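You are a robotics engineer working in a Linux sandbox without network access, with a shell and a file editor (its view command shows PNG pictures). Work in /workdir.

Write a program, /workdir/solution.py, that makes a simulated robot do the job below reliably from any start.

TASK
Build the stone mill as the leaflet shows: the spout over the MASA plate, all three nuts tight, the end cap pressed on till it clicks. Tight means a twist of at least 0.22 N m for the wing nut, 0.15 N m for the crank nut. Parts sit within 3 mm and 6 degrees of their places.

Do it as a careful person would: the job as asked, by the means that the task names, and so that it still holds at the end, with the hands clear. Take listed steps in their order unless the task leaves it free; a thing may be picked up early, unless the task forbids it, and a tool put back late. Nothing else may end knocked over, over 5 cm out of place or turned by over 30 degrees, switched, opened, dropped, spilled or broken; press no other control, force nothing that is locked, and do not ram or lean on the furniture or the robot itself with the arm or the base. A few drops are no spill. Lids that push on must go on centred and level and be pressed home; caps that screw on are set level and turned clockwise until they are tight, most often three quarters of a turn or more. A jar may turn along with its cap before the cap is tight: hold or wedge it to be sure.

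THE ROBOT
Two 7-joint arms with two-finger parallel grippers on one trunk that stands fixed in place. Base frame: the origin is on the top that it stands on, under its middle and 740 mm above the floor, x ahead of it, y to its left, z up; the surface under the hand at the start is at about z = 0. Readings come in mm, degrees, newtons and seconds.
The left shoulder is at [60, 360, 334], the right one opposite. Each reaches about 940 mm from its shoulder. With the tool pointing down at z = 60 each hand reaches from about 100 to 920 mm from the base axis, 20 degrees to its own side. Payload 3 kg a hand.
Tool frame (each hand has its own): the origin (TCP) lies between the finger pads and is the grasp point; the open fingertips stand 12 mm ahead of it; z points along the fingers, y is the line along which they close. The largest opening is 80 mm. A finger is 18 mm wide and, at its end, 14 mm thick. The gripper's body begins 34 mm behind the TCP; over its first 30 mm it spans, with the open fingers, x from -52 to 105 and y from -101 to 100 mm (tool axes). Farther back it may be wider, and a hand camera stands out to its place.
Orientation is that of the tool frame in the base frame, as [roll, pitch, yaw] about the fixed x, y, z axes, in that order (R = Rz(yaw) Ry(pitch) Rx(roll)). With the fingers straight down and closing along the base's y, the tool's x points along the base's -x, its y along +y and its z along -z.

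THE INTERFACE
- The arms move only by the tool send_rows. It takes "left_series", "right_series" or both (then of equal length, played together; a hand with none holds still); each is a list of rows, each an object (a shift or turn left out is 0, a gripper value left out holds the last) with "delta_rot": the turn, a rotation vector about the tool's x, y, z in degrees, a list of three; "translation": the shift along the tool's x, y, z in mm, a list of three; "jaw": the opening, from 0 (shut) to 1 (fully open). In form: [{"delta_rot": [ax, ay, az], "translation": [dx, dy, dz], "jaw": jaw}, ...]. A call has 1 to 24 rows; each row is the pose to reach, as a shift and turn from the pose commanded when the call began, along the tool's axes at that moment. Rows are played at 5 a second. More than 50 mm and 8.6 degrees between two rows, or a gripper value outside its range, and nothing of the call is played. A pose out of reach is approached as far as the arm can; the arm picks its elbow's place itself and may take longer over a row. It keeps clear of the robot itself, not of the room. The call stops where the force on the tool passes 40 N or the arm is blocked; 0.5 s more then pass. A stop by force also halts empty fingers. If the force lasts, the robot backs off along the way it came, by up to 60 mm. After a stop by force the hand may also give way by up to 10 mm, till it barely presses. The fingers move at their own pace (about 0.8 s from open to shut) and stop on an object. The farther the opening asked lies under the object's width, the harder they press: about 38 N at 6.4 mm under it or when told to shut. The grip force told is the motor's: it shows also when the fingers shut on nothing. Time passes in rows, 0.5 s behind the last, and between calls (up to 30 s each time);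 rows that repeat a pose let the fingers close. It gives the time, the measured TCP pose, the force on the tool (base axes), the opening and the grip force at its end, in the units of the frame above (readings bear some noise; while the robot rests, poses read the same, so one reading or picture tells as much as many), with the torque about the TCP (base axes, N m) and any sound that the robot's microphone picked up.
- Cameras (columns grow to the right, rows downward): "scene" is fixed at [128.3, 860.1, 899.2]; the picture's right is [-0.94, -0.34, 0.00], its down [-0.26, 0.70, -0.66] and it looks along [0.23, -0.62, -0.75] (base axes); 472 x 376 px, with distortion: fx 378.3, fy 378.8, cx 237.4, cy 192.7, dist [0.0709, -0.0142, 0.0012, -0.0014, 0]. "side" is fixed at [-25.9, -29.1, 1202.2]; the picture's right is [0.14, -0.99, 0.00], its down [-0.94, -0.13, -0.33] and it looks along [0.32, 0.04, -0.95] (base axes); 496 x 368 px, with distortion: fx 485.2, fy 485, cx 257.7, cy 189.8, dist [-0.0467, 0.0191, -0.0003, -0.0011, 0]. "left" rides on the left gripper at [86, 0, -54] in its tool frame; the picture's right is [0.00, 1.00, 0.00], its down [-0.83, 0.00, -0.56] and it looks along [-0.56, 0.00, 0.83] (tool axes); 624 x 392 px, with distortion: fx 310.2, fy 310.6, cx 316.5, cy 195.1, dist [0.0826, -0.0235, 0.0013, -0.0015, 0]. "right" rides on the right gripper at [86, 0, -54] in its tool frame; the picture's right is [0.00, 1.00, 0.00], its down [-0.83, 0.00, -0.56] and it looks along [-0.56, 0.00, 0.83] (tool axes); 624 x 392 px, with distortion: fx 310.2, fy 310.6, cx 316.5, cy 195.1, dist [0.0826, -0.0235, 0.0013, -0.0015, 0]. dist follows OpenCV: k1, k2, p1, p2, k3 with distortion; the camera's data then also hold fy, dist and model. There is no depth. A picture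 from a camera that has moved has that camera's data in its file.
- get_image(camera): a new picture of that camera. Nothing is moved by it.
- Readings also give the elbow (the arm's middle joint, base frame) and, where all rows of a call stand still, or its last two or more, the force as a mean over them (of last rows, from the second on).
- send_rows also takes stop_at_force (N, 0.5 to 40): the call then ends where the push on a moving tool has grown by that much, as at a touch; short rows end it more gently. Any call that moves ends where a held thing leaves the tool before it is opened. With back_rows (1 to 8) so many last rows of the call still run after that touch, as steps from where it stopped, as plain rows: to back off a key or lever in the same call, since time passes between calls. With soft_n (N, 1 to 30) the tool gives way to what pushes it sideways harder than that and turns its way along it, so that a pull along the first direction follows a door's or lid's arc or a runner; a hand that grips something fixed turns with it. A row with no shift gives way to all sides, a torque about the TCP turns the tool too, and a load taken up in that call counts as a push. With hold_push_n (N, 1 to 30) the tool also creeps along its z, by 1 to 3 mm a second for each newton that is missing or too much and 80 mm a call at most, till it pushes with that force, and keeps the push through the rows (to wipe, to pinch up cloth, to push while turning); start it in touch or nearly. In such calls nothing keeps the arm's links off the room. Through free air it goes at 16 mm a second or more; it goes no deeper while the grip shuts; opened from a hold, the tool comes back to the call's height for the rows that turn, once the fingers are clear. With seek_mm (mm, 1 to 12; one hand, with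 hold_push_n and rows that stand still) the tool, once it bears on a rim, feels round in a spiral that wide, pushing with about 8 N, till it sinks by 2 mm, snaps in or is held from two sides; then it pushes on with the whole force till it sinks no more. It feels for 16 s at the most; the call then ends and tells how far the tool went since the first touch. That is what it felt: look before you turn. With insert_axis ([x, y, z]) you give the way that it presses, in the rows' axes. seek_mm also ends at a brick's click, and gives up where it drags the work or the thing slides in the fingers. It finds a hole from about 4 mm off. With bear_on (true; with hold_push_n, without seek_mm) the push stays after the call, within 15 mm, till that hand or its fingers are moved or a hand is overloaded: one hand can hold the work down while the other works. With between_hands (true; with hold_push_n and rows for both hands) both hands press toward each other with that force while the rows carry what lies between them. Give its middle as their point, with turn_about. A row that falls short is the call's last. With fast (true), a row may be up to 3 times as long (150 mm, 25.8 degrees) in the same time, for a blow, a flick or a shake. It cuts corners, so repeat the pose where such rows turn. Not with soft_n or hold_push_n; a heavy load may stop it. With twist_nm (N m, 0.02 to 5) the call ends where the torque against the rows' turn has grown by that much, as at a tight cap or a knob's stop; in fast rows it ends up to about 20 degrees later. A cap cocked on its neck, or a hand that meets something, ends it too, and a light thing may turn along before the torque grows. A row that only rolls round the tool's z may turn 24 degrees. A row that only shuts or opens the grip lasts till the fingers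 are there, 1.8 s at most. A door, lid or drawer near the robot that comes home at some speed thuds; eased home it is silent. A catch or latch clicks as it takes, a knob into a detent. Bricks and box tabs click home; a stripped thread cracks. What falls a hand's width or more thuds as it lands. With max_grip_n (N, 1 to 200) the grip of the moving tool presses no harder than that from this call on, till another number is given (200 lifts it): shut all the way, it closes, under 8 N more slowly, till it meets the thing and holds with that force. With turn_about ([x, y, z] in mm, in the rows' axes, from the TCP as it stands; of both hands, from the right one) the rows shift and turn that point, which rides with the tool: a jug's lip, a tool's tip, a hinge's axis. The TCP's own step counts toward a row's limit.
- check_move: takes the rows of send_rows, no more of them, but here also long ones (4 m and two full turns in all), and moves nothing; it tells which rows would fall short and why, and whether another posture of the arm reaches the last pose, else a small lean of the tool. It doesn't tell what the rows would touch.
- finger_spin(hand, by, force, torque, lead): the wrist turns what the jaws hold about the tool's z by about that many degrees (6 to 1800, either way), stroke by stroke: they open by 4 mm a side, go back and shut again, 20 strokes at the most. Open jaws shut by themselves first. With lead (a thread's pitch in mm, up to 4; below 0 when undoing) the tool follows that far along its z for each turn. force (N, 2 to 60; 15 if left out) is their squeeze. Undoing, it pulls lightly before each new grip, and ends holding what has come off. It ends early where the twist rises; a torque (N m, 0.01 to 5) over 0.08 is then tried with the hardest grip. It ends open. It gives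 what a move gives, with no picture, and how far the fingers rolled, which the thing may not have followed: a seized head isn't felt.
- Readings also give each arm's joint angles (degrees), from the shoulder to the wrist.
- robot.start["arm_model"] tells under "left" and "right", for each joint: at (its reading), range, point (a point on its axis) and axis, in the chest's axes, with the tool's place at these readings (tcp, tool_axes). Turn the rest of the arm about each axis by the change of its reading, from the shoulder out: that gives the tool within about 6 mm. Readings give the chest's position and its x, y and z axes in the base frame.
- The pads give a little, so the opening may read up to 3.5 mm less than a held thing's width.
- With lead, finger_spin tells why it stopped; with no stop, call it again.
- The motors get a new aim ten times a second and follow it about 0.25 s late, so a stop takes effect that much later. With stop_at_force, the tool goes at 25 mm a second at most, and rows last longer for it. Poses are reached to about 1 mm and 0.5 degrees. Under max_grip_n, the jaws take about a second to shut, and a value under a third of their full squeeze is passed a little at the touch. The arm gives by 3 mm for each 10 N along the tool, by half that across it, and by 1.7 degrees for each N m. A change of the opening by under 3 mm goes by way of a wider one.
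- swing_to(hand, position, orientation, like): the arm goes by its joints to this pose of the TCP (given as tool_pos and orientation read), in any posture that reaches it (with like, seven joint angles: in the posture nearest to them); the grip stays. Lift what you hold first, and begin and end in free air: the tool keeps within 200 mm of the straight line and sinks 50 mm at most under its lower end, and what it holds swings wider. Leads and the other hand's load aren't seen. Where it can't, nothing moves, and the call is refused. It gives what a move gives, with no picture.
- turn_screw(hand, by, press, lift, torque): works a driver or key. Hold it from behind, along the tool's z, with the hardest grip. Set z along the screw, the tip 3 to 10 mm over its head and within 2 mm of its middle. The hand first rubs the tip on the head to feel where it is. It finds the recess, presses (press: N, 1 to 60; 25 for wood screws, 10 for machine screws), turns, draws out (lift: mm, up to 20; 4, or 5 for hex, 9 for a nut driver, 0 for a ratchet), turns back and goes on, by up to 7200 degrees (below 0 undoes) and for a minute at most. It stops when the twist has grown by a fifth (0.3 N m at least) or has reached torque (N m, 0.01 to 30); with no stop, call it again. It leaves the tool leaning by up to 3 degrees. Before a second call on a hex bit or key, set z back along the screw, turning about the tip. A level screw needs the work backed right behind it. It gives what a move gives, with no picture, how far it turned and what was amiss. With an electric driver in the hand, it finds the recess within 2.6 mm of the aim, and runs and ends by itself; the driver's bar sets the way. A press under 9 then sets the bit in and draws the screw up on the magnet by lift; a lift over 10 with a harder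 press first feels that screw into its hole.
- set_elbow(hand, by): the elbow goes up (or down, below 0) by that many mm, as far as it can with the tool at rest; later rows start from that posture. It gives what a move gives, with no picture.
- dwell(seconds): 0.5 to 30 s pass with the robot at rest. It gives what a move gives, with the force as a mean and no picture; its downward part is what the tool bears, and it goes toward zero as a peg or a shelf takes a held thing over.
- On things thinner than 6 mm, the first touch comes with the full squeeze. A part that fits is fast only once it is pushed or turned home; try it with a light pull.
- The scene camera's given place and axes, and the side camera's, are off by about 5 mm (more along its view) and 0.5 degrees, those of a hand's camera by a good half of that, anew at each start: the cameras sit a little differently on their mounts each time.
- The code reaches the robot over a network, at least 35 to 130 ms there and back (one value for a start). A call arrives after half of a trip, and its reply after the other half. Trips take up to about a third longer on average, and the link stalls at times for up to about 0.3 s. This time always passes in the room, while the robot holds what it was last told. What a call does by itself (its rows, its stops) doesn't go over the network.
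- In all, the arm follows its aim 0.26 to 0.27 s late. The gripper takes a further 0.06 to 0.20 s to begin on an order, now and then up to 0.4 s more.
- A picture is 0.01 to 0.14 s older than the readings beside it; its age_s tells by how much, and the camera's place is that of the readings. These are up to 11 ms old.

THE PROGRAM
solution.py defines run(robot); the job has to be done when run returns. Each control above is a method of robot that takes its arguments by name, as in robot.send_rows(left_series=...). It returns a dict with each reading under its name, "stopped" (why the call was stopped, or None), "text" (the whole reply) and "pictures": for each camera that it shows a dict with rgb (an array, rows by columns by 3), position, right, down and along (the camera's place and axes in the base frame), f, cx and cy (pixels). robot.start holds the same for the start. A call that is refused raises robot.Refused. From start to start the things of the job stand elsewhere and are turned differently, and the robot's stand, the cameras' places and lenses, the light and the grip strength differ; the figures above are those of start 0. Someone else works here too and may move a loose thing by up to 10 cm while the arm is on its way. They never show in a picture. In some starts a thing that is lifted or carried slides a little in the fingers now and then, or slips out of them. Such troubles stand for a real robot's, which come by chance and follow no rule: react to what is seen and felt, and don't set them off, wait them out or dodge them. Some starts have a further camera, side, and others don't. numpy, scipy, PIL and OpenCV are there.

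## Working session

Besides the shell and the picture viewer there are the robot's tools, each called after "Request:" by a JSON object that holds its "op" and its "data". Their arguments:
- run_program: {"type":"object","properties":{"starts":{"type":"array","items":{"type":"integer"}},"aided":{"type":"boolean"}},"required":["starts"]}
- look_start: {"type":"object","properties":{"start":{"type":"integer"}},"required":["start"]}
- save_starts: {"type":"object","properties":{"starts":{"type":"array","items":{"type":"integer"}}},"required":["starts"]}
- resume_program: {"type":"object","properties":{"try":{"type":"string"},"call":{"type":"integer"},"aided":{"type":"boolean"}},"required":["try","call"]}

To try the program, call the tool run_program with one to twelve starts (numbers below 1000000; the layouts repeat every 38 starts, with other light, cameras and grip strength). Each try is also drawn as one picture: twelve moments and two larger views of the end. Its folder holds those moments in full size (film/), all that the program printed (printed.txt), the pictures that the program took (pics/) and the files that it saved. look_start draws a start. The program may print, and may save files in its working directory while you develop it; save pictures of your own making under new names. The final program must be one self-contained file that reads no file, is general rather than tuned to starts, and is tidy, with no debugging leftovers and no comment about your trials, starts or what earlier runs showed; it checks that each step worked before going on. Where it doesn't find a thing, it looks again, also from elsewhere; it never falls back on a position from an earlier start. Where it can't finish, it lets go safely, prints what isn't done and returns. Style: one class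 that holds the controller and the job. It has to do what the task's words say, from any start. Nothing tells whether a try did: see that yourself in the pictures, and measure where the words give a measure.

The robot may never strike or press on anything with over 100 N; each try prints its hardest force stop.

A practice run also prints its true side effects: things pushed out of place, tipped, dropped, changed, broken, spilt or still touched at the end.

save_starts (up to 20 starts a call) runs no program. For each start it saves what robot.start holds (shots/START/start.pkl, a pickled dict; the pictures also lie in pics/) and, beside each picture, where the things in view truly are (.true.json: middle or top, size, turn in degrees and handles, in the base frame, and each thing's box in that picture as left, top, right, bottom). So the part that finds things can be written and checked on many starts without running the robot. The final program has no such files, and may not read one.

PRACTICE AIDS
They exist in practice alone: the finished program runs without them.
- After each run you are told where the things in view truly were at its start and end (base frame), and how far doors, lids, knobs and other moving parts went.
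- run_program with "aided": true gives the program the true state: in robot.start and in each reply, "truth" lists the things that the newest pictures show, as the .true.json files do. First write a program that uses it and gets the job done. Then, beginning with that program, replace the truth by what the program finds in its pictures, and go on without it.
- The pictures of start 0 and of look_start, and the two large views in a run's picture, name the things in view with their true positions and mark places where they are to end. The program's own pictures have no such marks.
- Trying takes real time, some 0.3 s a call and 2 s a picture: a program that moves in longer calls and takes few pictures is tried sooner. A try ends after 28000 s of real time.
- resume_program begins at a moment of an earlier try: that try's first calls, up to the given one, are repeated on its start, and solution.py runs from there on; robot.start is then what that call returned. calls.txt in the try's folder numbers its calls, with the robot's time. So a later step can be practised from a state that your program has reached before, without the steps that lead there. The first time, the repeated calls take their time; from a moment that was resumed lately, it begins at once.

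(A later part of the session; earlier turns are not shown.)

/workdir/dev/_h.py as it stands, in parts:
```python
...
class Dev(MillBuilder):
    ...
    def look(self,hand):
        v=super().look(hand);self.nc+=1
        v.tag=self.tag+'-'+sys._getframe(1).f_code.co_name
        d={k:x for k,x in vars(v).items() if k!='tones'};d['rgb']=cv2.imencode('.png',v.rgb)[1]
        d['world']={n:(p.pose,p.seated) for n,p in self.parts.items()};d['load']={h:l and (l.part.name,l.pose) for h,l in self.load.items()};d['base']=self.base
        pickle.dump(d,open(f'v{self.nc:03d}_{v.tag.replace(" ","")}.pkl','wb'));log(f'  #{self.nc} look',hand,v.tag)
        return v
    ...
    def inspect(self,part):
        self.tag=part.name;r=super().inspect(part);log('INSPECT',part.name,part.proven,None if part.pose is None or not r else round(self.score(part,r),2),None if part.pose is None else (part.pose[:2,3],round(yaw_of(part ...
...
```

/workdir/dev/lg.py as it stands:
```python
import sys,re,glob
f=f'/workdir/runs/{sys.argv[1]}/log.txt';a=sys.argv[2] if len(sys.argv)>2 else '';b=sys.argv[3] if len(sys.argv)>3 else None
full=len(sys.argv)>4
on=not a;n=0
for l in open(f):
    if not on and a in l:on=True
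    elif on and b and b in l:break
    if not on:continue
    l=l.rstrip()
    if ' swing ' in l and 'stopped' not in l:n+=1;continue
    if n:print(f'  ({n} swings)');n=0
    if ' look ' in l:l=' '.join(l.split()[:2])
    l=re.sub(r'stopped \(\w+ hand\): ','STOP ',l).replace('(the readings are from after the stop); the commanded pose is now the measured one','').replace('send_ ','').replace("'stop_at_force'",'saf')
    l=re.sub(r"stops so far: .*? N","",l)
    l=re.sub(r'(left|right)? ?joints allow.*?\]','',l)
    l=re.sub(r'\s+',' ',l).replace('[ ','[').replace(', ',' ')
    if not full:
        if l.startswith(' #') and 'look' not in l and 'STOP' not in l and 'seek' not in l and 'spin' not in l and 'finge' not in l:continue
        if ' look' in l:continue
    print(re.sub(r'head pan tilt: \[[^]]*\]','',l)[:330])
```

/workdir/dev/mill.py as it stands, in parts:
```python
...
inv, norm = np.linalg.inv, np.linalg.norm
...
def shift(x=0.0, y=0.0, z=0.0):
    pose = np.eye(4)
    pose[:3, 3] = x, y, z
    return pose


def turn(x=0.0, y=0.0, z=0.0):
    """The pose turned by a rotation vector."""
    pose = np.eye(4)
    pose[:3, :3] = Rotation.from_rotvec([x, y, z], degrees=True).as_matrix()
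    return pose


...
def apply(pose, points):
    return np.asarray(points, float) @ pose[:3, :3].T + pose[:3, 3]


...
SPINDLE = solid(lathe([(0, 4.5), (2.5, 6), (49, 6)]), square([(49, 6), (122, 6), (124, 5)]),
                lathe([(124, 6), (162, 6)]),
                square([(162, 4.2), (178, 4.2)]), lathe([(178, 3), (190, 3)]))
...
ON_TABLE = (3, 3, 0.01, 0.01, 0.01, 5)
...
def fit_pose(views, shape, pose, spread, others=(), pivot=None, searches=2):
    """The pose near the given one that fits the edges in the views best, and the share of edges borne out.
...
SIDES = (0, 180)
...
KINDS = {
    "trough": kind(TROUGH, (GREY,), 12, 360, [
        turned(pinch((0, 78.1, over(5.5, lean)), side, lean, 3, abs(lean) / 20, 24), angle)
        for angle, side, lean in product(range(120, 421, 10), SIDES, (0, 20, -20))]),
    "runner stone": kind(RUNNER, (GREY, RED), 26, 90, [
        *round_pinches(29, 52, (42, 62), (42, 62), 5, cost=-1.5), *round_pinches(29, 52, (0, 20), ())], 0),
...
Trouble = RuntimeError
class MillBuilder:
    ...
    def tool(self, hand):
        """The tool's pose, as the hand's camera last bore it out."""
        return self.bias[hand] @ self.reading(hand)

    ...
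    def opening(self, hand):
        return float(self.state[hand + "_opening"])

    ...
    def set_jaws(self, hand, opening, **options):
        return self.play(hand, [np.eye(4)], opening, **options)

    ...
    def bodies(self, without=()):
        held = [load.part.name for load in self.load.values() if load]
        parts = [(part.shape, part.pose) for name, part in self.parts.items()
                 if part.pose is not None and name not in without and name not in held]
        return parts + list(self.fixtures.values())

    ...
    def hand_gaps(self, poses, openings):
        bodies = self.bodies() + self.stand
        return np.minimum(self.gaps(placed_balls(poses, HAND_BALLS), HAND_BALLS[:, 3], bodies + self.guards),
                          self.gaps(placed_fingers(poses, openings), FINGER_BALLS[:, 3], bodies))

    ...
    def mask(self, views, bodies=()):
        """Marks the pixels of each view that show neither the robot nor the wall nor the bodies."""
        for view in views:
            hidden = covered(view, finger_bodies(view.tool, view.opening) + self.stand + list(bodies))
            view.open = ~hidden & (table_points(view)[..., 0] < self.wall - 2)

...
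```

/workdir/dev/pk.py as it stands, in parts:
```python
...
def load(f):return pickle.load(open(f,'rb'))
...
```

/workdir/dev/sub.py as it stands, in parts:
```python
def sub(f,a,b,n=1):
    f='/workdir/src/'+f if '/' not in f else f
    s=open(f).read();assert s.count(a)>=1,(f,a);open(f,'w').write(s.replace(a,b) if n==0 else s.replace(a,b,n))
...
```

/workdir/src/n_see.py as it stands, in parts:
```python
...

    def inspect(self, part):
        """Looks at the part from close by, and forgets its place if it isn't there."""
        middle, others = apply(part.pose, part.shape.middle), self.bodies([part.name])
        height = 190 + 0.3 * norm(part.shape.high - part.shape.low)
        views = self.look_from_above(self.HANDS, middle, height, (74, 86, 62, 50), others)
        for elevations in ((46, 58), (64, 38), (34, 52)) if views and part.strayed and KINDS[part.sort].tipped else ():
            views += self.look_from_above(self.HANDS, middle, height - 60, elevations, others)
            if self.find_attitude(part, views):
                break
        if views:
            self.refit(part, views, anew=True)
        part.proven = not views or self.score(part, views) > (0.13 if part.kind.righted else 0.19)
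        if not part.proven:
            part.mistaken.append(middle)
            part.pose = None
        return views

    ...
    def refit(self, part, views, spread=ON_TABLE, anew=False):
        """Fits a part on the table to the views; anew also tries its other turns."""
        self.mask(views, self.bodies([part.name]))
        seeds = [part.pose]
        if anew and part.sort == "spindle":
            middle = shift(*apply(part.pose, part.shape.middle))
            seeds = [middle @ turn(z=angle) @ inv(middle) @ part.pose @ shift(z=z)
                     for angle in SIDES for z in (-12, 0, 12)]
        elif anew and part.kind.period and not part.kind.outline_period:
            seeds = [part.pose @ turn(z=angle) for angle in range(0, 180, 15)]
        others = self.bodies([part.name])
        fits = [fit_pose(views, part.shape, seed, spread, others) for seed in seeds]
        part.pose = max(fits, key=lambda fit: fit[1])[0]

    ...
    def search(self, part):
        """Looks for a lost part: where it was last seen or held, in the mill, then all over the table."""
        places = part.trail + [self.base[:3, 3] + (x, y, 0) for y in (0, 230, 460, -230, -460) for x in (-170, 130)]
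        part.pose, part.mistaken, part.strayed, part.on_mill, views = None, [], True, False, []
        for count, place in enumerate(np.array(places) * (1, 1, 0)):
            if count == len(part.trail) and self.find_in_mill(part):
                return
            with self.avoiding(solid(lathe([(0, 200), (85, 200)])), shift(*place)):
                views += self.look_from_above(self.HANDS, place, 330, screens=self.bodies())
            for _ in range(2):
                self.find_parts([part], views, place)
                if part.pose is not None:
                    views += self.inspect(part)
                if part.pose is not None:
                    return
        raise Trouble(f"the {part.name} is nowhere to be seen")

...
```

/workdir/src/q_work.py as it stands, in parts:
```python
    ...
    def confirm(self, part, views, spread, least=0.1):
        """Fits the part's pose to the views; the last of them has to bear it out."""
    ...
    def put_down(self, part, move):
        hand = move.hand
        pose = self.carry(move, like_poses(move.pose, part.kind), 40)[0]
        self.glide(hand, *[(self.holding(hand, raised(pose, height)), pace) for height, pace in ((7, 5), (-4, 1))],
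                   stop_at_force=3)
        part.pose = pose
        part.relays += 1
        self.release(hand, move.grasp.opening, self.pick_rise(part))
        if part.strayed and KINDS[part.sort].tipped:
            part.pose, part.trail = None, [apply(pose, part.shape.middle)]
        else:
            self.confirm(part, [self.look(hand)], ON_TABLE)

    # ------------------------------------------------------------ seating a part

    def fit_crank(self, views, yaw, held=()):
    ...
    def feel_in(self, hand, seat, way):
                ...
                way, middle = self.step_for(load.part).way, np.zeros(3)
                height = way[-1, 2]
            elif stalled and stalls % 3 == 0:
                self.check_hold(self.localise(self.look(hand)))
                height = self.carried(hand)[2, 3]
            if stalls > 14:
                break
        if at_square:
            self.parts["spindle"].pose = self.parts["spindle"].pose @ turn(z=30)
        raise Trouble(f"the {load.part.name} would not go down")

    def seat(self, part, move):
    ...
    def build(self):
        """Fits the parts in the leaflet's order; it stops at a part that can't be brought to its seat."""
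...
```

```bash
cd /workdir; cat src/e_find.py; cat dev/h13.py; cat dev/t73.py | head -80; cat dev/build.py
```

```text
# ---------------------------------------------------------------- colours, and finding things by them

GREY, RED, BRASS, HANDLE, BOARD = (-0.21, 0.34), (0.55, 0.26), (0.05, -0.5), (0.14, -0.17), (0.11, 0.14)
GLARE = (-0.24, 0.15)
CELL = 2.0
ON_TABLE = (3, 3, 0.01, 0.01, 0.01, 5)
NEAR_TABLE = (1.5, 1.5, 1.2, 0.01, 0.01, 2)
SNUG = (0.5, 0.3, 0.5, 0.5, 0.7, 0.7)


def tints_of(view):
    """Each pixel's redness, blueness and lightness, as logarithms, compared with the table top."""
    if view.tints is None:
        red, green, blue = cv2.split(np.log(cv2.GaussianBlur(view.rgb.astype(np.float32), (0, 0), 0.7) + 4))
        tints = np.dstack([red - green, blue - green, green])
        table = np.array([0.27, -0.45, 5.0], np.float32)
        for tolerance in (0.2, 0.1, 0.06):
            wooden = tints[(np.abs(tints[..., :2] - table[:2]) < tolerance).all(2)]
            if len(wooden) > 3000:
                table = np.median(wooden, 0)
        view.tints = tints - table
    return view.tints


def share_of(tints, colours):
    """How much of one of the colours there is in each tint, from 0 (bare table) to 1."""
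    shares = []
    for a, b in colours:
        along = (tints[..., 0] * a + tints[..., 1] * b) / (a * a + b * b)
        beside = (tints[..., 0] * b - tints[..., 1] * a) / (a * a + b * b) / np.maximum(along, 0.7)
        share = np.clip(1.5 * along - 0.25, 0, 1) * np.exp(-(beside / 0.55) ** 4)
        shares.append(np.clip(tints[..., 2] / 0.12 - 1, 0, 1) * (tints[..., 0] < -0.08) if (a, b) == GLARE else share)
    return np.max(shares, 0)


def bare_table(view):
    tints = tints_of(view)
    return (np.abs(tints[..., 0] - 0.01) < 0.065) & (np.abs(tints[..., 1] + 0.02) < 0.13) & (tints[..., 2] > -0.8)


def covered(view, bodies, margin=2):
    """The pixels behind the bodies, holes and all."""
    mask = np.zeros(view.rgb.shape[:2], np.uint8)
    for shape, pose in bodies:
        for piece in (p for p in shape.lofts if not p.hole):
            rings = [apply(inv(view.camera) @ pose, outline(piece, section, 8)[0]) for section in piece.sections]
            for points in map(np.vstack, zip(rings, rings[1:])):
                points = np.linspace(points, points.mean(0), 4)[:3].reshape(-1, 3)
                ahead = points[points[:, 2] > 10]
                if len(ahead):
                    cv2.fillConvexPoly(mask, cv2.convexHull(project(view, ahead).astype(np.int32)), 1)
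    return cv2.dilate(mask, np.ones((2 * margin + 1,) * 2, np.uint8)) > 0


def table_grid(xs, ys, cell=CELL):
    return np.stack(np.meshgrid(np.arange(*xs, cell), np.arange(*ys, cell), [0.0], indexing="ij"), -1)[:, :, 0]


def level_map(views, images, grid, height):
    """The mean of the views' images, laid onto a level plane, and how well each cell was seen."""
    total, weights = 0, 1e-6
    for view, image in zip(views, images):
        local = apply(inv(view.camera), grid + (0, 0, height))
        pixels = project(view, local)
        weight = in_picture(view, pixels) * (local[..., 2] > 30) * sample(view.open.astype(np.float32), pixels)
        weight = weight * (abs(view.camera[2, 3] - height) / norm(local, axis=-1)) ** 6
        total, weights = total + weight * sample(image.astype(np.float32), pixels), weights + weight
    return (total / weights).astype(np.float32), weights


def footprint(shape, rest):
    """A filter for level maps that answers to the shape's outline from above, as it rests on the table."""
    corners = apply(rest, list(product(*zip(shape.low, shape.high))))
    half = CELL * np.ceil(norm(corners[:, :2], axis=1).max() / CELL + 5)
    grid = table_grid((-half, half + 1), (-half, half + 1))
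    inside = np.any([distance(shape, apply(inv(rest), grid + (0, 0, z))) < 0.5
                     for z in np.arange(1, corners[:, 2].max(), 4)], 0)
    away = ndimage.distance_transform_edt(~inside)
    around = (away > 1) & (away < 5)
    return (inside / inside.sum() - around / around.sum()).astype(np.float32)


def likely_places(evidence, grid, shape, rest, period, count, allowed=True):
    """The poses at which the shape's footprint matches a level map best."""
    kernel = footprint(shape, rest)
    middle = (len(kernel) - 1) / 2
    yaws = np.arange(0, max(period, 1), np.clip(300 / middle, 4, 20))
    best, best_yaw = np.full(evidence.shape, -1, np.float32), np.zeros(evidence.shape, np.float32)
    for yaw in yaws:
        turned = cv2.warpAffine(kernel, cv2.getRotationMatrix2D((middle, middle), yaw, 1), kernel.shape)
        answer = cv2.filter2D(evidence, -1, turned, borderType=cv2.BORDER_CONSTANT)
        best_yaw[answer > best] = yaw
        best = np.maximum(best, answer)
    peaks = np.argwhere((best == ndimage.maximum_filter(best, 9)) & (best > 0.1) & allowed)
    peaks = peaks[np.argsort(-best[tuple(peaks.T)])[:count]]
    return [shift(*grid[i, j]) @ turn(z=best_yaw[i, j]) @ rest for i, j in peaks]


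def overlap(views, shape, pose, colours):
    """How well the shape's silhouette and the colours' patches agree, from 0 to 1."""
    both, either = 0.0, 1e-6
    for view in views:
        corners = apply(inv(view.camera) @ pose, list(product(*zip(shape.low, shape.high))))
        spots = np.clip(project(view, corners), 0, view.rgb.shape[1::-1])
        low, high = spots.min(0) - 5, spots.max(0) + 5
        pixels = np.stack(np.meshgrid(*np.linspace(low, high, 36).T), -1).reshape(-1, 2)
        usable = in_picture(view, pixels) & (sample(view.open.astype(np.float32), pixels[None])[0] > 0.5)
        if usable.sum() < 100:
            continue
        inside = np.zeros(len(pixels), bool)
        inside[usable] = ~unhidden(on_level(view, pixels[usable], -1), view.camera[:3, 3], [(shape, pose)])
        near = usable & ndimage.binary_dilation(inside.reshape(36, 36), iterations=5).ravel()
        if near.any():
            shares = share_of(sample(tints_of(view), pixels[near][None])[0], colours)
            both += np.minimum(shares, inside[near]).sum()
            either += np.maximum(shares, inside[near]).sum()
    return both / (either + 20)


def fit_pose(views, shape, pose, spread, others=(), pivot=None, searches=2):
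    """The pose near the given one that fits the edges in the views best, and the share of edges borne out.

    spread tells how far it may shift and turn along the axes of the pivot, a level frame if left out.
    """
    frame, spread = shift(*pose[:3, 3]) if pivot is None else pivot, np.array(spread, float)
    before, after, values = np.array([inv(view.camera) @ frame for view in views]), inv(frame) @ pose, np.zeros(6)
    for stage in range(searches + 1):
        sights = [(view, *seen_edges(view, shape, ahead @ twist(values) @ after,
                                     finger_bodies(view.tool, view.opening) + list(others)))
                  for view, ahead in zip(views, before)]
        shown = [k for k, sight in enumerate(sights) if len(sight[1]) > 5]
        if not shown:
            return pose, 0.0
        sights = [sights[k] for k in shown]
        if stage < searches:
            values = values + search_edges(sights, lambda six: before[shown] @ twist(values + six) @ after,
                                           spread / 2 ** stage)
    values, support = fit_edges(sights, lambda six: before[shown] @ twist(six) @ after, spread, (2.5, 1.5), values)
    return frame @ twist(values) @ after, np.average(support, weights=[sight[3].sum() for sight in sights])


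def pad_edges(opening):
    """Points, tangents and weights of the outline of both dark finger pads, in the tool's frame."""
    corners = [(9, 0, 9.1), (9, 9, 9.1), (9, 9, -6), (9, 8, -6), (-9, 8, -6), (-9, 0, -6), (-9, 0, 1)]
    lines = [line(*ends, 0.7) for k, ends in enumerate(zip(corners, corners[1:])) if k != 2]
    points, tangents = (np.vstack([part[1:-1] for part in parts]) for parts in zip(*lines))
    points[:, 1] += opening / 2
    mirror = np.array([1, -1, 1])
    return np.vstack([points, points * mirror]), np.vstack([tangents, tangents * -mirror]), np.ones(2 * len(points))


def pad_view(views):
    """One camera's views merged into a view in which only its own fingers stay sharp."""
    merged = Record(**vars(views[0]))
    merged.tones = np.mean([view.tones for view in views], 0)
    return merged


def rough_mount(view):
    """The camera's shift on its mount, to a millimetre, from where the dark pads lie in its picture."""
    points, tangents, _ = pad_edges(view.opening)
    shifts = np.array(list(product(np.arange(-8, 8.1, 0.5), np.arange(-8, 8.1, 0.5), range(-12, 13))))
    local, normals = apply(inv(MOUNT), points), edge_pixels(view, points, tangents, inv(MOUNT))[1]
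    light, contrasts = np.log(view.tones[..., 0] + 10), []
    for some in np.array_split(shifts, 10):
        pixels = project(view, local - some[:, None])
        steps = sample(light, pixels + 2 * normals) - sample(light, pixels - 2 * normals)
        contrasts.append(np.clip(steps, -0.5, 0.5).mean(1))
    return shift(*shifts[np.abs(np.concatenate(contrasts)).argmax()])


def not_bare(views, points):
    """Which points have no bare table behind them in any of the views, and whether two views saw them."""
    solid_there, seen = np.ones(points.shape[:-1], bool), np.zeros(points.shape[:-1], int)
    for view in views:
        local = apply(inv(view.camera), points)
        pixels = project(view, local)
        inside = in_picture(view, pixels) & (local[..., 2] > 30)
        solid_there &= ~(inside & (sample(view.bare, pixels) > 0.5))
        seen += inside & (sample(view.open.astype(np.float32), pixels) > 0.5)
    return solid_there, seen > 1


def large_patches(views, grid, known):
    """The cells in or by patches too large for a small part, in which no view shows the table top or a known body."""
    for view in views:
        bare = (bare_table(view) & view.open) | covered(view, known, 3)
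        view.bare = cv2.erode(bare.astype(np.float32), np.ones((3, 3)))
    hidden = not_bare(views, grid + (0, 0, 4))[0].astype(np.uint8)
    large = cv2.morphologyEx(hidden, cv2.MORPH_OPEN, cv2.getStructuringElement(cv2.MORPH_ELLIPSE, (23, 23)))
    return cv2.dilate(large, np.ones((5, 5), np.uint8)) > 0


def best_views(views, point, count):
    """The views that show the point, nearest first."""
    showing = []
    for view in views:
        local = apply(inv(view.camera), [point])
        pixel = project(view, local)
        if local[0, 2] > 30 and in_picture(view, pixel, 8)[0] and view.open[int(pixel[0, 1]), int(pixel[0, 0])]:
            showing.append((norm(local), view))
    return [view for _, view in sorted(showing, key=lambda pair: pair[0])[:count]]
def run(robot):
    b=Dev(Spy(robot))
    sv=b.survey
    def survey():
        sv();b.save('survey');log('BASE',b.base[:2,3],yaw_of(b.base),b.wall,[untwist(m) for m in b.mount.values()])
    b.survey=survey
    try:b.run()
    except Exception:log('CRASH',traceback.format_exc());print(traceback.format_exc()[-600:])
    print('t',b.state['t'],'cpu',round(time.process_time()))
from t60 import *
def restore(run,ck):
    s=int(run.split('start')[1]);b=world(s%38);b.__class__=E;b.out=[];b.q=[]
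    d=pickle.load(open(f'/workdir/runs/{run}/ck_{ck}.pkl','rb'))
    for k,v in d.items():setattr(b,k,v)
    for p in b.parts.values():
        p.shape=KINDS[p.sort].shape
        if not p.kind.righted:p.kind=KINDS[p.sort]
    b.fixtures={k:({'base':BASE,'leaflet':LEAFLET}[k],P) for k,(s,P) in b.fixtures.items()};b.unseen=[]
    return b
def trace(b,part,views,true):
    around=np.r_[true,0.]
    grid=table_grid(around[0]+np.array([-240,240]),around[1]+np.array([-240,240]));b.mask(views,b.bodies())
    i=tuple(np.round((around[:2]-grid[0,0,:2])/CELL).astype(int))
    lp=large_patches(views,grid,b.bodies());sort=part.kind
    ev,w=level_map(views,[share_of(tints_of(v),sort.colours) for v in views],grid,sort.level)
    print('large',lp[i],'weight',w[i],'ev',ev[i[0]-5:i[0]+6,i[1]-5:i[1]+6].mean())
    for e in b.candidates(sort,views,grid,~lp):print('  cand',e.pose[:2,3],round(e.score,2),b.taken(part,e.pose))
    return [np.uint8(255*np.dstack([ev,ev,np.maximum(ev,lp*.5)]).clip(0,1)[::-1,::-1])]
if __name__=='__main__':
    b=restore('034_start52','trouble1');print(b.wall,b.fixtures['leaflet'][1][:2,3]);ims=[]
    for n in (23,25,399,405):ims+=trace(b,b.parts['bush'],[V('034_start52',n)],(626,-301))
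    b=restore('034_start62','trouble1');print(b.wall)
    for n in (467,469,509):ims+=trace(b,b.parts['second wing nut'],[V('034_start62',n)],(286,64))
    mont([cv2.resize(i,(400,400)) for i in ims],'/workdir/v/a.png',4)
import glob,sys,re
src=''.join(open(f).read() for f in sorted(glob.glob('/workdir/src/*.py')))
open('/workdir/dev/mill.py','w').write(src)
clean=re.sub(r'(?m)^ *self\.note\(.*\n','',src).replace('    def note(self, *what):\n        pass\n\n','')
assert 'note(' not in clean
open('/workdir/dev/clean.py','w').write(clean)
if len(sys.argv)>1:
    open('/workdir/solution.py','w').write(clean if sys.argv[1]=='final' else src+open(sys.argv[1]).read())
```

```bash
cd /workdir; cat dev/sub.py; cat dev/t60.py | head -60; cat dev/hook_base.py; cat dev/h16.py; python3 dev/lg.py 040_start83 "PART spindle" "PART runner" | head -90
```

```text
def sub(f,a,b,n=1):
    f='/workdir/src/'+f if '/' not in f else f
    s=open(f).read();assert s.count(a)>=1,(f,a);open(f,'w').write(s.replace(a,b) if n==0 else s.replace(a,b,n))
def cut(f,a,b,new=''):
    f='/workdir/src/'+f if '/' not in f else f
    s=open(f).read();i=s.index(a);j=s.index(b,i+1);open(f,'w').write(s[:i]+new+s[j:])
from t54 import *
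def build(run,n):
    v=V(run,n);s=int(run.split('start')[1]);b=world(s%38);b.__class__=E;b.out=[];b.base=v.base;b.fixtures={'base':(BASE,v.base)}
    for k,(P,st) in v.world.items():b.parts[k].pose,b.parts[k].seated,b.parts[k].done=P,st,st
    for h,l in v.load.items():b.load[h]=l and Record(part=b.parts[l[0]],pose=l[1])
    b.q=[v];return b,v
if __name__=='__main__':
  ims=[]
  for run in ('026_start47','026_start55','026_start64'):
    fs=sorted(glob.glob(f'/workdir/runs/{run}/v*_grip-*')+glob.glob(f'/workdir/runs/{run}/v*_endcap-*')+glob.glob(f'/workdir/runs/{run}/v*_cranknut-*'))
    for f in fs:
        n=int(f.split('/v')[-1][:3]);b,v=build(run,n);c=b.parts['crank']
        if not c.seated or not any(a in f for a in('look_from_above','carry','seat')):continue
        if 'cranknut' in f:b.parts['crank nut'].done=False
        y0=yaw_of(c.pose);t=time.time()
        if 'look_from_above' in f:
            b.q=[v];b.find_crank();o=[x for x in b.out if len(x)==5][0];sup=o[3];sec=np.sort(o[4])[::-1][[3,6]]
        else:b.sight_mate(b.localise(v));sup=b.out[-1][-1];sec=''
        print(run,v.name[:26],f'{y0:.1f}->{yaw_of(c.pose):.1f}',untwist(inv(b.base)@c.pose)[:3],round(tilt_of(c.pose),1),round(sup,2),sec,f'{time.time()-t:.0f}s',flush=True)


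import pickle,time,os,json,sys,traceback
np.set_printoptions(precision=1,suppress=True,linewidth=200)
LOG=open('log.txt','w') if os.path.basename(os.getcwd())!='workdir' else sys.stdout
def log(*a):print(*a,file=LOG,flush=True)
KEYS=('mount','bias','base','parts','fixtures','wall','clutter','load','extra')
class Dev(MillBuilder):
    nv=0;nc=0;tag='';extra=None
    def call(self,control,**a):
        t=time.time();h=a.get('hand') or ('left' if 'left_series' in a else 'right');t0=self.state['t']
        try:r=super().call(control,**a)
        except self.robot.Refused as e:
            log('  REFUSED',control,e);raise
        self.nc+=1;s=self.state
        x={k:v for k,v in a.items() if 'series' not in k and k not in('hand','position','orientation','like')}
        if control=='swing_to':x=f"like{np.array(a['like'])} q{self.joints(h)}"
        if control=='send_rows':r0=a[h+'_series'];x=f"n{len(r0)} {np.array(r0[-1]['translation'])}{np.array(r0[-1]['delta_rot'])} {x or ''}"
        tx=' '.join(l for l in r['text'].split('\n') if not any(l.startswith(k) for k in('left_','right_','chest','t: ','stopped (')) and 'joints allow' not in l)
        log(f"  #{self.nc} {s['t']:.1f} {control[:5]} {h[0]} {x or ''} -> {s[h+'_tool_pos']} {s[h+'_orientation']} F{s[h+'_force']} M{s[h+'_moment']} o{s[h+'_opening']} g{s[h+'_grip_force']} {r['stopped'] or ''} {tx[:400]}")
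        return r
    def look(self,hand):
        v=super().look(hand);self.nc+=1
        v.tag=self.tag+'-'+sys._getframe(1).f_code.co_name
        d={k:x for k,x in vars(v).items() if k!='tones'};d['rgb']=cv2.imencode('.png',v.rgb)[1]
        d['world']={n:(p.pose,p.seated) for n,p in self.parts.items()};d['load']={h:l and (l.part.name,l.pose) for h,l in self.load.items()};d['base']=self.base
        pickle.dump(d,open(f'v{self.nc:03d}_{v.tag.replace(" ","")}.pkl','wb'));log(f'  #{self.nc} look',hand,v.tag)
        return v
    def save(self,name):
        pickle.dump({'nc':self.nc,'st':{k:v for k,v in self.state.items() if k not in('pictures','truth')},**{k:getattr(self,k) for k in KEYS}},open(f'ck_{name.replace(" ","")}.pkl','wb'));log('CHECKPOINT',name,self.nc)
    def restore(self,f):
        d=pickle.load(open(f,'rb'))
        for k,v in d.items():setattr(self,k,v)
        self.bias={h:np.eye(4) for h in self.HANDS}
        for p in self.parts.values():
            for k,v in vars(self.new_part(p.name)).items():
                if k in('kind','shape') or not hasattr(p,k):setattr(p,k,v)
    def inspect(self,part):
        self.tag=part.name;r=super().inspect(part);log('INSPECT',part.name,part.proven,None if part.pose is None or not r else round(self.score(part,r),2),None if part.pose is None else (part.pose[:2,3],round(yaw_of(part.pose),1)));return r
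    def note(self,*a):
        if a[0]=='TROUBLE':print(f"{self.state['t']:.0f}s",a[1]);self.ntr=getattr(self,'ntr',0)+1;self.save(f'trouble{self.ntr}')
        log('   ',*[np.round(x,2).tolist() if isinstance(x,(np.ndarray,float,np.floating)) else x for x in a])
    def persist(self,part,work):
        self.tag=part.name;log('PART',part.name);super().persist(part,work);self.save(part.name+('' if part.seated else '_aside'))
    def cheat(self):
        s=self.s=int(os.getcwd().split('_start')[1].split('/')[0]);w=pickle.load(open('/workdir/dev/worlds.pkl','rb'))[s%38]
        self.base=w['base'];self.wall=w['wall'];bx,by=self.base[:2,3]
        self.fixtures={'base':(BASE,self.base),'leaflet':(LEAFLET,w['leaflet']),'div':(solid(block((-96,96),(-55,2),(0,88)),lathe([(0,102),(52,60)],190,-194),lathe([(0,90),(58,60)],-60,-179)),shift(bx+30,by-506))}
        for n,P in w['parts'].items():self.parts[n].pose=P;self.parts[n].proven=True
        self.park('right');views=[]
        for h,k in(('left',1),('right',-1)):
            for d in((-100,120*k,0),(60,0,0),(-60,-60*k,0)):views+=self.look_from_above([h],self.base[:3,3]+d,380)
        self.calibrate(views);self.fixtures['base']=(BASE,self.base);log('CAL',self.base[:2,3],yaw_of(self.base),[untwist(m) for m in self.mount.values()]);self.save('cheat')
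TN={'trough':('masa trough',(-14.5,0,12)),'bed stone':('bed stone',(0,0,15)),'runner stone':('runner stone',(0,0,22)),'feed worm':('feed worm',(0,0,25)),'hopper':('corn hopper',(0,0,27)),'bridge':('mill bridge',(0,0,6)),'bush':('bearing bush',(0,0,11)),'crank':('mill crank',(-37.5,0,37)),'grip':('crank grip',(0,0,27.5)),'wing nut':('wing nut',(0,0,10.5)),'crank nut':('crank nut',(0,0,8)),'end cap':('end cap',(0,0,8)),'spindle':('mill spindle',(0,0,95))}
class Spy:
    def __init__(s,r):s.r=r;s.truth=None
    def __getattr__(s,k):return getattr(s.r,k)
    def get_image(s,**a):
        x=s.r.get_image(**a);s.truth=x.get('truth');return x
def tline(b,part,pose):
    T=getattr(b.robot,'truth',None)
    if not T or pose is None:return ''
    n,c=TN[part.sort];c=apply(pose,c);ts=[t for t in T if t['name']==n]
    if not ts:return f'{part.name}:unseen'
    t=min(ts,key=lambda t:norm(t['centre']-c))
    return f"{part.name}: true-bel{np.array(t['centre'])-c} @{np.array(t['centre'])-b.base[:3,3]} yaw{t['yaw']:.0f}/{yaw_of(pose):.1f} tilt{t['tilt']}/{tilt_of(pose):.1f} z{t['foot_top_z']}"
def truthlog(b,*names):
    o=[tline(b,l.part,b.carried(h)) for h,l in b.load.items() if l]+[tline(b,b.parts[n],b.parts[n].pose) for n in names]
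    if any(o):log('    TRUE',' | '.join(o))
def _wrap(name,after):
    f=getattr(MillBuilder,name)
    def g(self,*a,**k):
        r=f(self,*a,**k);after(self,*a);return r
    setattr(Dev,name,g)
_wrap('sight_mate',lambda b,v:truthlog(b,*[n for n in('spindle','crank') if b.parts[n].seated][-1:]))
_wrap('check_seat',lambda b,p,*a:truthlog(b,p.name,*['spindle']*(b.parts['spindle'].seated and p.name!='spindle')))
_wrap('find_crank',lambda b:truthlog(b,'crank','crank nut'))
_wrap('tighten',lambda b,p,*a:truthlog(b,p.name))
def chain(b,names):
    for n in names:
        p=b.parts[n]
        try:b.persist(p,b.fit_part)
        except Exception as e:
            log('FAILED',n,repr(e),traceback.format_exc() if not isinstance(e,Trouble) else '');print('FAILED',n,e)
            for h,l in b.load.items():
                if l:b.look(h);truthlog(b)
            return False
    return True
def run(robot):
    s=int(os.getcwd().split('_start')[1].split('/')[0])
    ck,names={79:('bedstone',['spindle']),70:('trouble1',['trough'])}[s]
    b=Dev(Spy(robot));b.restore(f'/workdir/runs/037_start{s}/ck_{ck}.pkl');b.shaken=True
    for h,l in b.load.items():
        if l:l.part=b.parts[l.part.name]
    chain(b,names)
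    print('t',b.state['t'])
PART spindle
  (7 swings)
 confirm [0.0 0.19 0.55 0.32 -0.0 0.0] 0.47
 confirm [0.01 0.01 0.03 0.01 -0.0 0.0] 0.0
CHECKPOINT trouble1 83
 TROUBLE the spindle is not where it was
  (1 swings)
  (1 swings)
INSPECT spindle True 0.39 (array([256.6 2. ]) np.float64(-69.5))
  (7 swings)
 confirm [0.0 -1.57 -1.36 -0.06 0.0 0.0] 0.38
 confirm [0.85 -0.28 0.06 -0.15 0.0 -0.0] 0.52
 grasp [0.93 0.02 0.79 0.15 -0.08 -0.06] 0.6 11.7
  (5 swings)
 slid [0.06 -0.05 -0.02 0.0 0.02 0.02] 0.52 0.6
 confirm [0.0 -0.41 -0.78 -0.11 0.0 -0.0] 0.41
CHECKPOINT spindle_aside 113
 room feed worm 0.06 0.05
 room first wing nut 1.14 1.1
 room second wing nut 3.41 3.24
 room crank 0.13 0.13
 room crank nut 0.56 0.56
 room grip 0.37 0.12
 room end cap 1.08 1.01
PART trough
 plan trough left True 6.39 [-59.83 -50.2 17.5 -0.0 -0.0 -50.0]
  (8 swings)
 confirm [0.24 -1.57 0.0 -0.0 -0.0 -0.4] 0.45
 confirm [-0.93 1.27 1.19 -0.0 0.0 0.36] 0.54
 grasp [-0.72 -0.05 0.27 0.08 0.05 -2.4] 0.65 3.2
  (6 swings)
 slid [-0.05 0.05 0.18 0.22 -0.07 0.03] 0.58 0.65
 drift [-0.03 0.17 0.06 0.01 -0.0 0.0] 0.47
 slid [-0.05 0.04 -0.02 0.05 0.07 0.01] 0.61 0.65
 drift [0.34 0.52 0.84 0.01 -0.01 -0.01] 0.6
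 felt 0 12.77 [0.0 0.0 0.0] [-0.2 -0.5 1.7]
 felt 1 5.93 [0.0 0.0 0.0] [1.0 0.4 -0.7]
 felt 0 0.11 [0.0 0.0 0.0] [0.5 1.3 3.2]
 felt 0 0.2 [0.0 0.0 0.0] [1.3 0.2 2.5]
 seated at [0.05 -0.49 18.2 -0.02 -0.04 -0.1]
 drift [-0.15 0.68 0.39 0.01 0.02 -0.01] 0.69
 lies at [-0.51 -0.44 18.61 0.0 0.02 0.18] [-0.51 -0.44 0.61 0.0 0.02 0.18] 0.66
CHECKPOINT trough 146
PART bed stone
 plan bed stone left True 3.69 [35.5 -0.0 28.11 9.42 9.42 -89.64]
  (3 swings)
 confirm [-0.25 -0.19 0.0 -0.0 0.0 -1.21] 0.77
 confirm [-0.05 0.02 0.47 0.0 0.0 0.21] 0.71
 grasp [-0.7 -0.14 0.49 -0.03 -0.15 0.11] 0.68 37.5
  (4 swings)
 slid [-0.01 -0.03 0.03 0.03 -0.03 -0.0] 0.71 0.68
 drift [0.0 -0.05 0.92 0.01 0.01 -0.0] 0.63
 slid [-0.0 -0.01 0.01 -0.0 0.01 -0.01] 0.73 0.68
 drift [0.51 0.03 0.13 0.0 -0.01 -0.01] 0.51
 felt 0 10.19 [0.0 0.0 0.0] [0.6 -0.5 3.9]
 felt 1 3.11 [0.0 0.0 0.0] [0.0 -0.4 1.5]
 felt 0 1.01 [0.0 0.0 0.0] [-0.4 0.4 5.8]
 seated at [0.2 1.33 22.51 -0.09 0.03 -0.11]
 drift [0.17 0.44 0.87 0.01 0.01 -0.01] 0.75
 lies at [0.63 0.39 21.55 -0.19 0.15 -0.15] [0.63 0.39 0.05 -0.19 0.15 -0.15] 0.83
CHECKPOINT bed stone 172
PART spindle
 plan spindle right True 2.86 [-10.49 0.0 97.0 0.0 -60.0 0.0]
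  (8 swings)
 confirm [0.0 0.77 0.65 0.34 0.0 0.0] 0.44
 confirm [0.05 -0.11 0.01 -0.04 0.0 0.0] 0.41
 grasp [-0.54 -0.55 0.52 0.48 0.03 -0.42] 0.33 11.4
  (7 swings)
 slid [0.06 0.27 0.03 -0.19 0.01 0.42] 0.51 0.33
 drift [1.09 -0.95 -0.05 -0.01 -0.02 0.02] 0.35
 slid [0.1 0.12 0.08 0.01 0.03 -0.07] 0.61 0.33
 drift [1.26 -0.68 -0.19 0.01 -0.02 0.02] 0.63
 felt 0 23.3 [0.0 0.0 0.0] [0.2 0.0 0.9]
 felt 0 18.8 [0.0 0.0 0.0] [-0.2 0.0 2.7]
 felt 1 19.38 [0.0 0.0 0.0] [0.8 -0.5 3.1]
 felt 2 19.08 [0.0 0.0 0.0] [0.1 0.6 2.6]
 drift [1.28 -1.03 0.05 0.0 0.0 0.03] 0.7
 slid [0.03 0.05 0.06 -0.03 -0.01 0.09] 0.78 0.33
 felt 3 18.58 [0.0 0.0 0.0] [0.8 -0.6 3.2]
 felt 4 18.7 [0.91 0.97 0.0] [-0.6 -0.3 2.4]
 felt 5 18.72 [0.0 0.0 0.0] [-0.9 -0.4 3.0]
 drift [1.33 -0.98 0.12 -0.0 -0.0 0.03] 0.68
 slid [-0.01 0.01 0.02 0.01 -0.01 -0.01] 0.78 0.33
 felt 6 18.75 [0.0 0.0 0.0] [-1.2 -0.5 3.3]
 felt 7 18.49 [0.0 0.0 0.0] [0.5 0.7 3.2]
 felt 8 18.61 [-0.86 0.14 0.0] [-0.5 -0.5 6.2]
 drift [1.25 -1.02 -0.0 0.0 0.0 0.03] 0.7
 slid [-0.01 0.04 0.03 -0.05 -0.0 0.14] 0.77 0.33
 felt 9 18.61 [0.0 0.0 0.0] [-0.2 -0.2 3.3]
 felt 10 18.49 [0.0 0.0 0.0] [-0.8 -0.7 5.9]Exception ignored on flushing sys.stdout:
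BrokenPipeError: [Errno 32] Broken pipe
```

```bash
cd /workdir; cat > /tmp/e1.py <<'EOF'
import sys;sys.path.insert(0,'/workdir/dev')
from sub import *
sub('n_see.py','for angle in SIDES for z in (-12, 0, 12)]','for angle in SIDES for z in (-17, -8, 0, 8, 17)]')
sub('n_see.py','''part.on_mill, views = None, [], True, False, []
''','''part.on_mill, views = None, [], True, False, []
        for hand in self.HANDS:
            if not self.load[hand] and self.hand_gaps(self.tool(hand)[None], 80)[0] > 3:
                self.set_jaws(hand, 80)
''')
sub('q_work.py','if part.strayed and KINDS[part.sort].tipped:\n            part.pose, part.trail','if part.strayed and (KINDS[part.sort].tipped or part.sort == "spindle"):\n            part.pose, part.trail')
sub('q_work.py','''turn(z=30)
        raise Trouble(f"the {load.part.name} would not go down")''','''turn(z=30)
        load.part.strayed |= load.part.sort == "spindle"
        raise Trouble(f"the {load.part.name} would not go down")''')
EOF
python3 /tmp/e1.py; python3 dev/build.py; ls runs/040_start83 | head -80; cat dev/t54.py | head -40
```

```text
calls.txt
ck_bedstone.pkl
ck_spindle_aside.pkl
ck_survey.pkl
ck_trouble1.pkl
ck_trouble2.pkl
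ck_trouble3.pkl
ck_trouble4.pkl
ck_trouble5.pkl
ck_trough.pkl
film
film.png
log.txt
pics
printed.txt
solution.py
v004_-look_from_above.pkl
v006_-look_from_above.pkl
v008_-look_from_above.pkl
v010_-look_from_above.pkl
v012_-look_from_above.pkl
v014_-look_from_above.pkl
v016_-look_from_above.pkl
v021_-look_from_above.pkl
v023_-look_from_above.pkl
v025_-look_from_above.pkl
v027_-look_from_above.pkl
v031_trough-look_from_above.pkl
v034_bedstone-look_from_above.pkl
v036_endcap-look_from_above.pkl
v038_grip-look_from_above.pkl
v042_spindle-look_from_above.pkl
v044_firstwingnut-look_from_above.pkl
v046_secondwingnut-look_from_above.pkl
v048_crank-look_from_above.pkl
v052_feedworm-look_from_above.pkl
v055_cranknut-look_from_above.pkl
v059_bush-look_from_above.pkl
v068_runnerstone-look_from_above.pkl
v070_hopper-look_from_above.pkl
v072_bridge-look_from_above.pkl
v081_spindle-come_down.pkl
v083_spindle-come_down.pkl
v086_spindle-look_from_above.pkl
v088_spindle-look_from_above.pkl
v097_spindle-come_down.pkl
v099_spindle-come_down.pkl
v102_spindle-pick.pkl
v109_spindle-carry.pkl
v113_spindle-put_down.pkl
v123_trough-come_down.pkl
v125_trough-come_down.pkl
v128_trough-pick.pkl
v136_trough-carry.pkl
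v138_trough-seat.pkl
v146_trough-check_seat.pkl
v151_bedstone-come_down.pkl
v153_bedstone-come_down.pkl
v156_bedstone-pick.pkl
v162_bedstone-carry.pkl
v164_bedstone-seat.pkl
v172_bedstone-check_seat.pkl
v182_spindle-come_down.pkl
v184_spindle-come_down.pkl
v187_spindle-pick.pkl
v196_spindle-carry.pkl
v198_spindle-seat.pkl
v205_spindle-feel_in.pkl
v210_spindle-feel_in.pkl
v215_spindle-feel_in.pkl
v219_spindle-feel_in.pkl
v224_spindle-feel_in.pkl
v233_spindle-carry.pkl
v237_spindle-put_down.pkl
v251_spindle-come_down.pkl
v253_spindle-come_down.pkl
v256_spindle-pick.pkl
v263_spindle-carry.pkl
v265_spindle-seat.pkl
v272_spindle-feel_in.pkl
from t51 import *
from t13 import world
class E(MillBuilder):
    def look_from_above(self,*a,**k):return [self.q.pop(0)] if self.q else []
    def note(self,*a):self.out.append(a[1:])
def groups():
    G=[]
    for s,n,t,g in cases():
        if 'wide' in g:G.append([s,t,g,[]])
        else:G[-1][3].append(g)
    return G
NAMES={n.replace(' ',''):n for n in ORDER}
def setup(s,t,g,near):
    b=world(s);b.__class__=E;b.out=[];v=loadv(g);name=NAMES[g.split('_')[-3].split('wide')[0]];b.base=v.base;b.fixtures['base']=(BASE,b.base)
    for n,(P,st) in v.world.items():b.parts[n].pose=P
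    p=b.parts[name];p.pose=None;p.strayed=True
    if not near:
        n=int(g.split('/v')[-1][:3]);near=[f for f in sorted(glob.glob(f'/workdir/runs/027_start{s}/v*_{name.replace(" ","")}-come_down.pkl')) if int(f.split('/v')[-1][:3])>n][:1]
    b.q=[loadv(f) for f in near];return b,p,v
if __name__=='__main__':
    G=groups();k,m=int(sys.argv[1]),int(sys.argv[2]);ims=[]
    for s,t,g,near in G[k::m]:
        if len(sys.argv)>3 and t['tilt']<20 and not any(a in g for a in sys.argv[3:]):continue
        b,p,v=setup(s,t,g,near);t0=time.time();c=np.array(t['centre'])
        if not b.q:continue
        b.find_parts([p],[v],on_level(v,[v.centre],0)[0]);t1=time.time()
        o=f"{s} {v.name[:22]:22} true{t['tilt']:4} "
        if p.pose is None:print(o,'NOT FOUND',flush=True);continue
        o+=f"wide: tilt{tilt_of(p.pose):4.0f} err{norm((apply(p.pose,p.shape.middle)-c)[:2]):5.1f} | "
        vs=b.inspect(p)
        if p.pose is None:print(o,'REJECTED',b.out,flush=True);continue
        ax=p.pose[:3,2];o+=f"near{len(vs)}: tilt{tilt_of(p.pose):4.0f} err{apply(p.pose,p.shape.middle)-c} axis{np.degrees(np.arctan2(ax[1],ax[0])):5.0f}/{t['yaw']:.0f} score {b.score(p,vs):.2f} {[(float(a),x) for a,x in b.out[0][0]] if b.out else ''} {t1-t0:.0f}+{time.time()-t1:.0f}s"
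        print(o,flush=True)
        if t['tilt']>20:cv2.imwrite(f'/tmp/tip/{s}_{v.name[:4]}.png',overlay(vs[-1],[(p.shape,p.pose)],300,label=f"{s} {v.name[:16]} {t['tilt']}/{tilt_of(p.pose):.0f}"))
```

```bash
cd /workdir; cat > /tmp/e2.py <<'EOF'
import sys;sys.path.insert(0,'/workdir/dev')
from sub import *
sub('q_work.py','if part.strayed and (KINDS[part.sort].tipped or part.sort == "spindle"):\n            part.pose, part.trail','if part.strayed and KINDS[part.sort].tipped:\n            part.pose, part.trail')
sub('q_work.py','''            part.pose, part.trail = None, [apply(pose, part.shape.middle)]
        else:
            self.confirm(part, [self.look(hand)], ON_TABLE)
''','''            part.pose, part.trail = None, [apply(pose, part.shape.middle)]
            return
        self.confirm(part, [self.look(hand)], ON_TABLE)
        if part.strayed and part.sort == "spindle":
            self.inspect(part)
''')
EOF
python3 /tmp/e2.py; python3 dev/build.py; cat > dev/t90.py <<'EOF'
from t73 import *
run='040_start83'
for n in (42,81,86,88,97,99,113,182,184,237,251):
    b,v=build(run,n);p=b.parts['spindle']
    if p.pose is None:
        b2,v2=build(run,97);p.pose=b2.parts['spindle'].pose
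    b.load={h:None for h in b.HANDS}
    P0=p.pose;others=b.bodies(['spindle']);middle=shift(*apply(P0,SPINDLE.middle));r=[]
    b.mask([v],others)
    for a in SIDES:
        fits=[fit_pose([v],SPINDLE,middle@turn(z=a)@inv(middle)@P0@shift(z=z),ON_TABLE,others) for z in (-17,-8,0,8,17)]
        r.append([round(float(f[1]),2) for f in fits])
    print(n,v.name[:30],v.opening,r,flush=True)
EOF
cd dev; export OMP_NUM_THREADS=1 OPENBLAS_NUM_THREADS=1; time python3 t90.py
```

```text
42 v042_spindle-look_from_above 80.1 [[0.55, 0.58, 0.7, 0.57, 0.49], [0.45, 0.46, 0.48, 0.51, 0.54]]
81 v081_spindle-come_down 22.6 [[0.47, 0.49, 0.57, 0.46, 0.44], [0.4, 0.4, 0.39, 0.38, 0.45]]
86 v086_spindle-look_from_above 22.6 [[0.62, 0.6, 0.59, 0.57, 0.53], [0.63, 0.65, 0.67, 0.7, 0.81]]
88 v088_spindle-look_from_above 22.6 [[0.39, 0.47, 0.48, 0.53, 0.58], [0.56, 0.52, 0.48, 0.44, 0.42]]
97 v097_spindle-come_down 23.1 [[0.44, 0.44, 0.47, 0.47, 0.48], [0.47, 0.46, 0.43, 0.45, 0.53]]
99 v099_spindle-come_down 23.1 [[0.4, 0.45, 0.54, 0.49, 0.49], [0.39, 0.4, 0.42, 0.47, 0.52]]
113 v113_spindle-put_down 22.6 [[0.42, 0.45, 0.49, 0.5, 0.48], [0.45, 0.44, 0.47, 0.5, 0.61]]
182 v182_spindle-come_down 22.6 [[0.36, 0.4, 0.53, 0.5, 0.51], [0.44, 0.44, 0.46, 0.44, 0.49]]
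184 v184_spindle-come_down 22.6 [[0.44, 0.47, 0.53, 0.52, 0.59], [0.52, 0.51, 0.47, 0.45, 0.52]]
237 v237_spindle-put_down 22.8 [[0.53, 0.55, 0.66, 0.63, 0.62], [0.48, 0.49, 0.52, 0.55, 0.66]]
251 v251_spindle-come_down 22.3 [[0.5, 0.55, 0.63, 0.64, 0.58], [0.43, 0.43, 0.48, 0.55, 0.71]]
real	0m5.954s
user	0m5.711s
sys	0m0.220s
```

```bash
cd /workdir; cat > /tmp/e3.py <<'EOF'
import sys;sys.path.insert(0,'/workdir/dev')
from sub import *
sub('n_see.py','''        for hand in self.HANDS:
            if not self.load[hand] and self.hand_gaps(self.tool(hand)[None], 80)[0] > 3:
                self.set_jaws(hand, 80)
''','''        self.open_hands()
''')
sub('n_see.py','''    def inspect(self, part):
        """Looks at the part from close by, and forgets its place if it isn't there."""
''','''    def open_hands(self):
        """Takes empty fingers out of their camera's view, where there is room for that."""
        for hand in self.HANDS:
            if not self.load[hand] and self.opening(hand) < 70 and self.hand_gaps(self.tool(hand)[None], 80)[0] > 3:
                self.set_jaws(hand, 80)

    def inspect(self, part):
        """Looks at the part from close by, and forgets its place if it isn't there."""
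        self.open_hands()
''')
EOF
python3 /tmp/e3.py; python3 dev/build.py; python3 dev/lg.py 040_start117 "PART bed stone" "PART spindle" full | cut -c1-260 | sed -n 1,60p
```

```text
PART bed stone
 plan bed stone left True 4.99 [-0.0 -35.5 28.11 18.82 -0.0 179.01]
 #124 244.5 l n1 [0. 0. 0.][0. 0. 0.] -> [458.8 392.9 186.9] [-179.7 0.1 101.0] F[-1.1 0.1 -0.5] M[-0.02 0.04 0.0] o52.4 g0.0
  (3 swings)
#128 look
 confirm [-0.09 0.17 0.0 0.0 0.0 -0.07] 0.77
 #129 253.2 l n12 [10.6 0.8 52.9][0. -0. 0.] {saf: 6} -> [545.7 698.1 33.8] [179.9 12.2 118.0] F[-0.1 0.0 -0.6] M[-0.01 -0.05 0.0] o52.4 g0.0
#130 look
 confirm [0.08 -0.18 0.72 -0.0 -0.0 -0.2] 0.81
 #131 254.7 l n4 [1.6 0.1 6.2][0. 0. 0.2] {saf: 5} -> [548.0 696.6 28.0] [179.8 12.2 118.0] F[0.6 -0.6 0.3] M[-0.03 -0.01 0.02] o52.4 g0.1
 #132 255.8 l n1 [0. 0. 0.][0. 0. 0.] -> [547.7 696.3 27.8] [179.9 12.2 117.9] F[-0.8 0.1 0.8] M[-0.28 0.22 -0.16] o37.6 g28.0
#133 look
 grasp [0.79 -0.11 -0.13 0.14 0.19 0.07] 0.8 37.6
 #134 257.6 l n5 [-12.5 0. -58.7][-0. 0. 0.] -> [547.5 699.1 85.9] [-179.9 12.3 117.6] F[-0.3 1.4 -5.2] M[0.08 -0.13 -0.02] o37.8 g27.8
  (2 swings)
 #137 262.3 swing l like[-1.4 -24.5 -5.5 155.6 13. 48.8 -106.6] q[-0.4 -24.9 -6.4 155.6 11.9 48.8 -105.7] -> [438.1 377.6 263.8] [177.4 11.4 88.2] F[-0.4 0.3 0.2] M[0.02 0.0 0.03] o0.0 g21.7 STOP the held thing left the tool; the commanded pose is now the meas
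CHECKPOINT trouble1 137
 TROUBLE the bed stone slipped out of the fingers
 #138 263.5 l n1 [0. 0. 0.][0. 0. 0.] -> [438.0 377.5 263.6] [177.4 11.4 88.2] F[0.3 0.7 0.2] M[0.0 0.05 0.0] o30.0 g0.1
  (2 swings)
#141 look
  (1 swings)
#143 look
INSPECT bed stone False None None
  (1 swings)
#145 look
INSPECT bed stone False None None
  (1 swings)
#147 look
  (5 swings)
#153 look
 drift [-0.05 -0.39 0.47 -0.03 0.02 0.0] 0.7
 from the side [0.73 -0.28 118.43 0.24 0.01 89.56] [-0.28 -0.73 96.93 0.16 -0.14 -0.44] 0.19 [0.07 0.12 0.12 0.09 0.08 0.08 0.09 0.08 0.09 0.13 0.14 0.06 0.08 0.11 0.18 0.1 0.1 0.17 0.17 0.15 0.07 0.1 0.13 0.09 0.07 0.08 0.1 0.08 0.09 0.13 0.14 0.07 0.1 0.12 0
  (3 swings)
#157 look
  (2 swings)
#160 look
  (2 swings)
#163 look
  (1 swings)
#165 look
  (1 swings)
#167 look
  (1 swings)
#169 look
  (4 swings)
#174 look
  (2 swings)
#177 look
  (2 swings)
#180 look
  (1 swings)
#182 look
CHECKPOINT trouble2 182
 TROUBLE the bed stone is nowhere to be seen
  (2 swings)
#185 look
  (1 swings)
#187 look
INSPECT bed stone False None None
```

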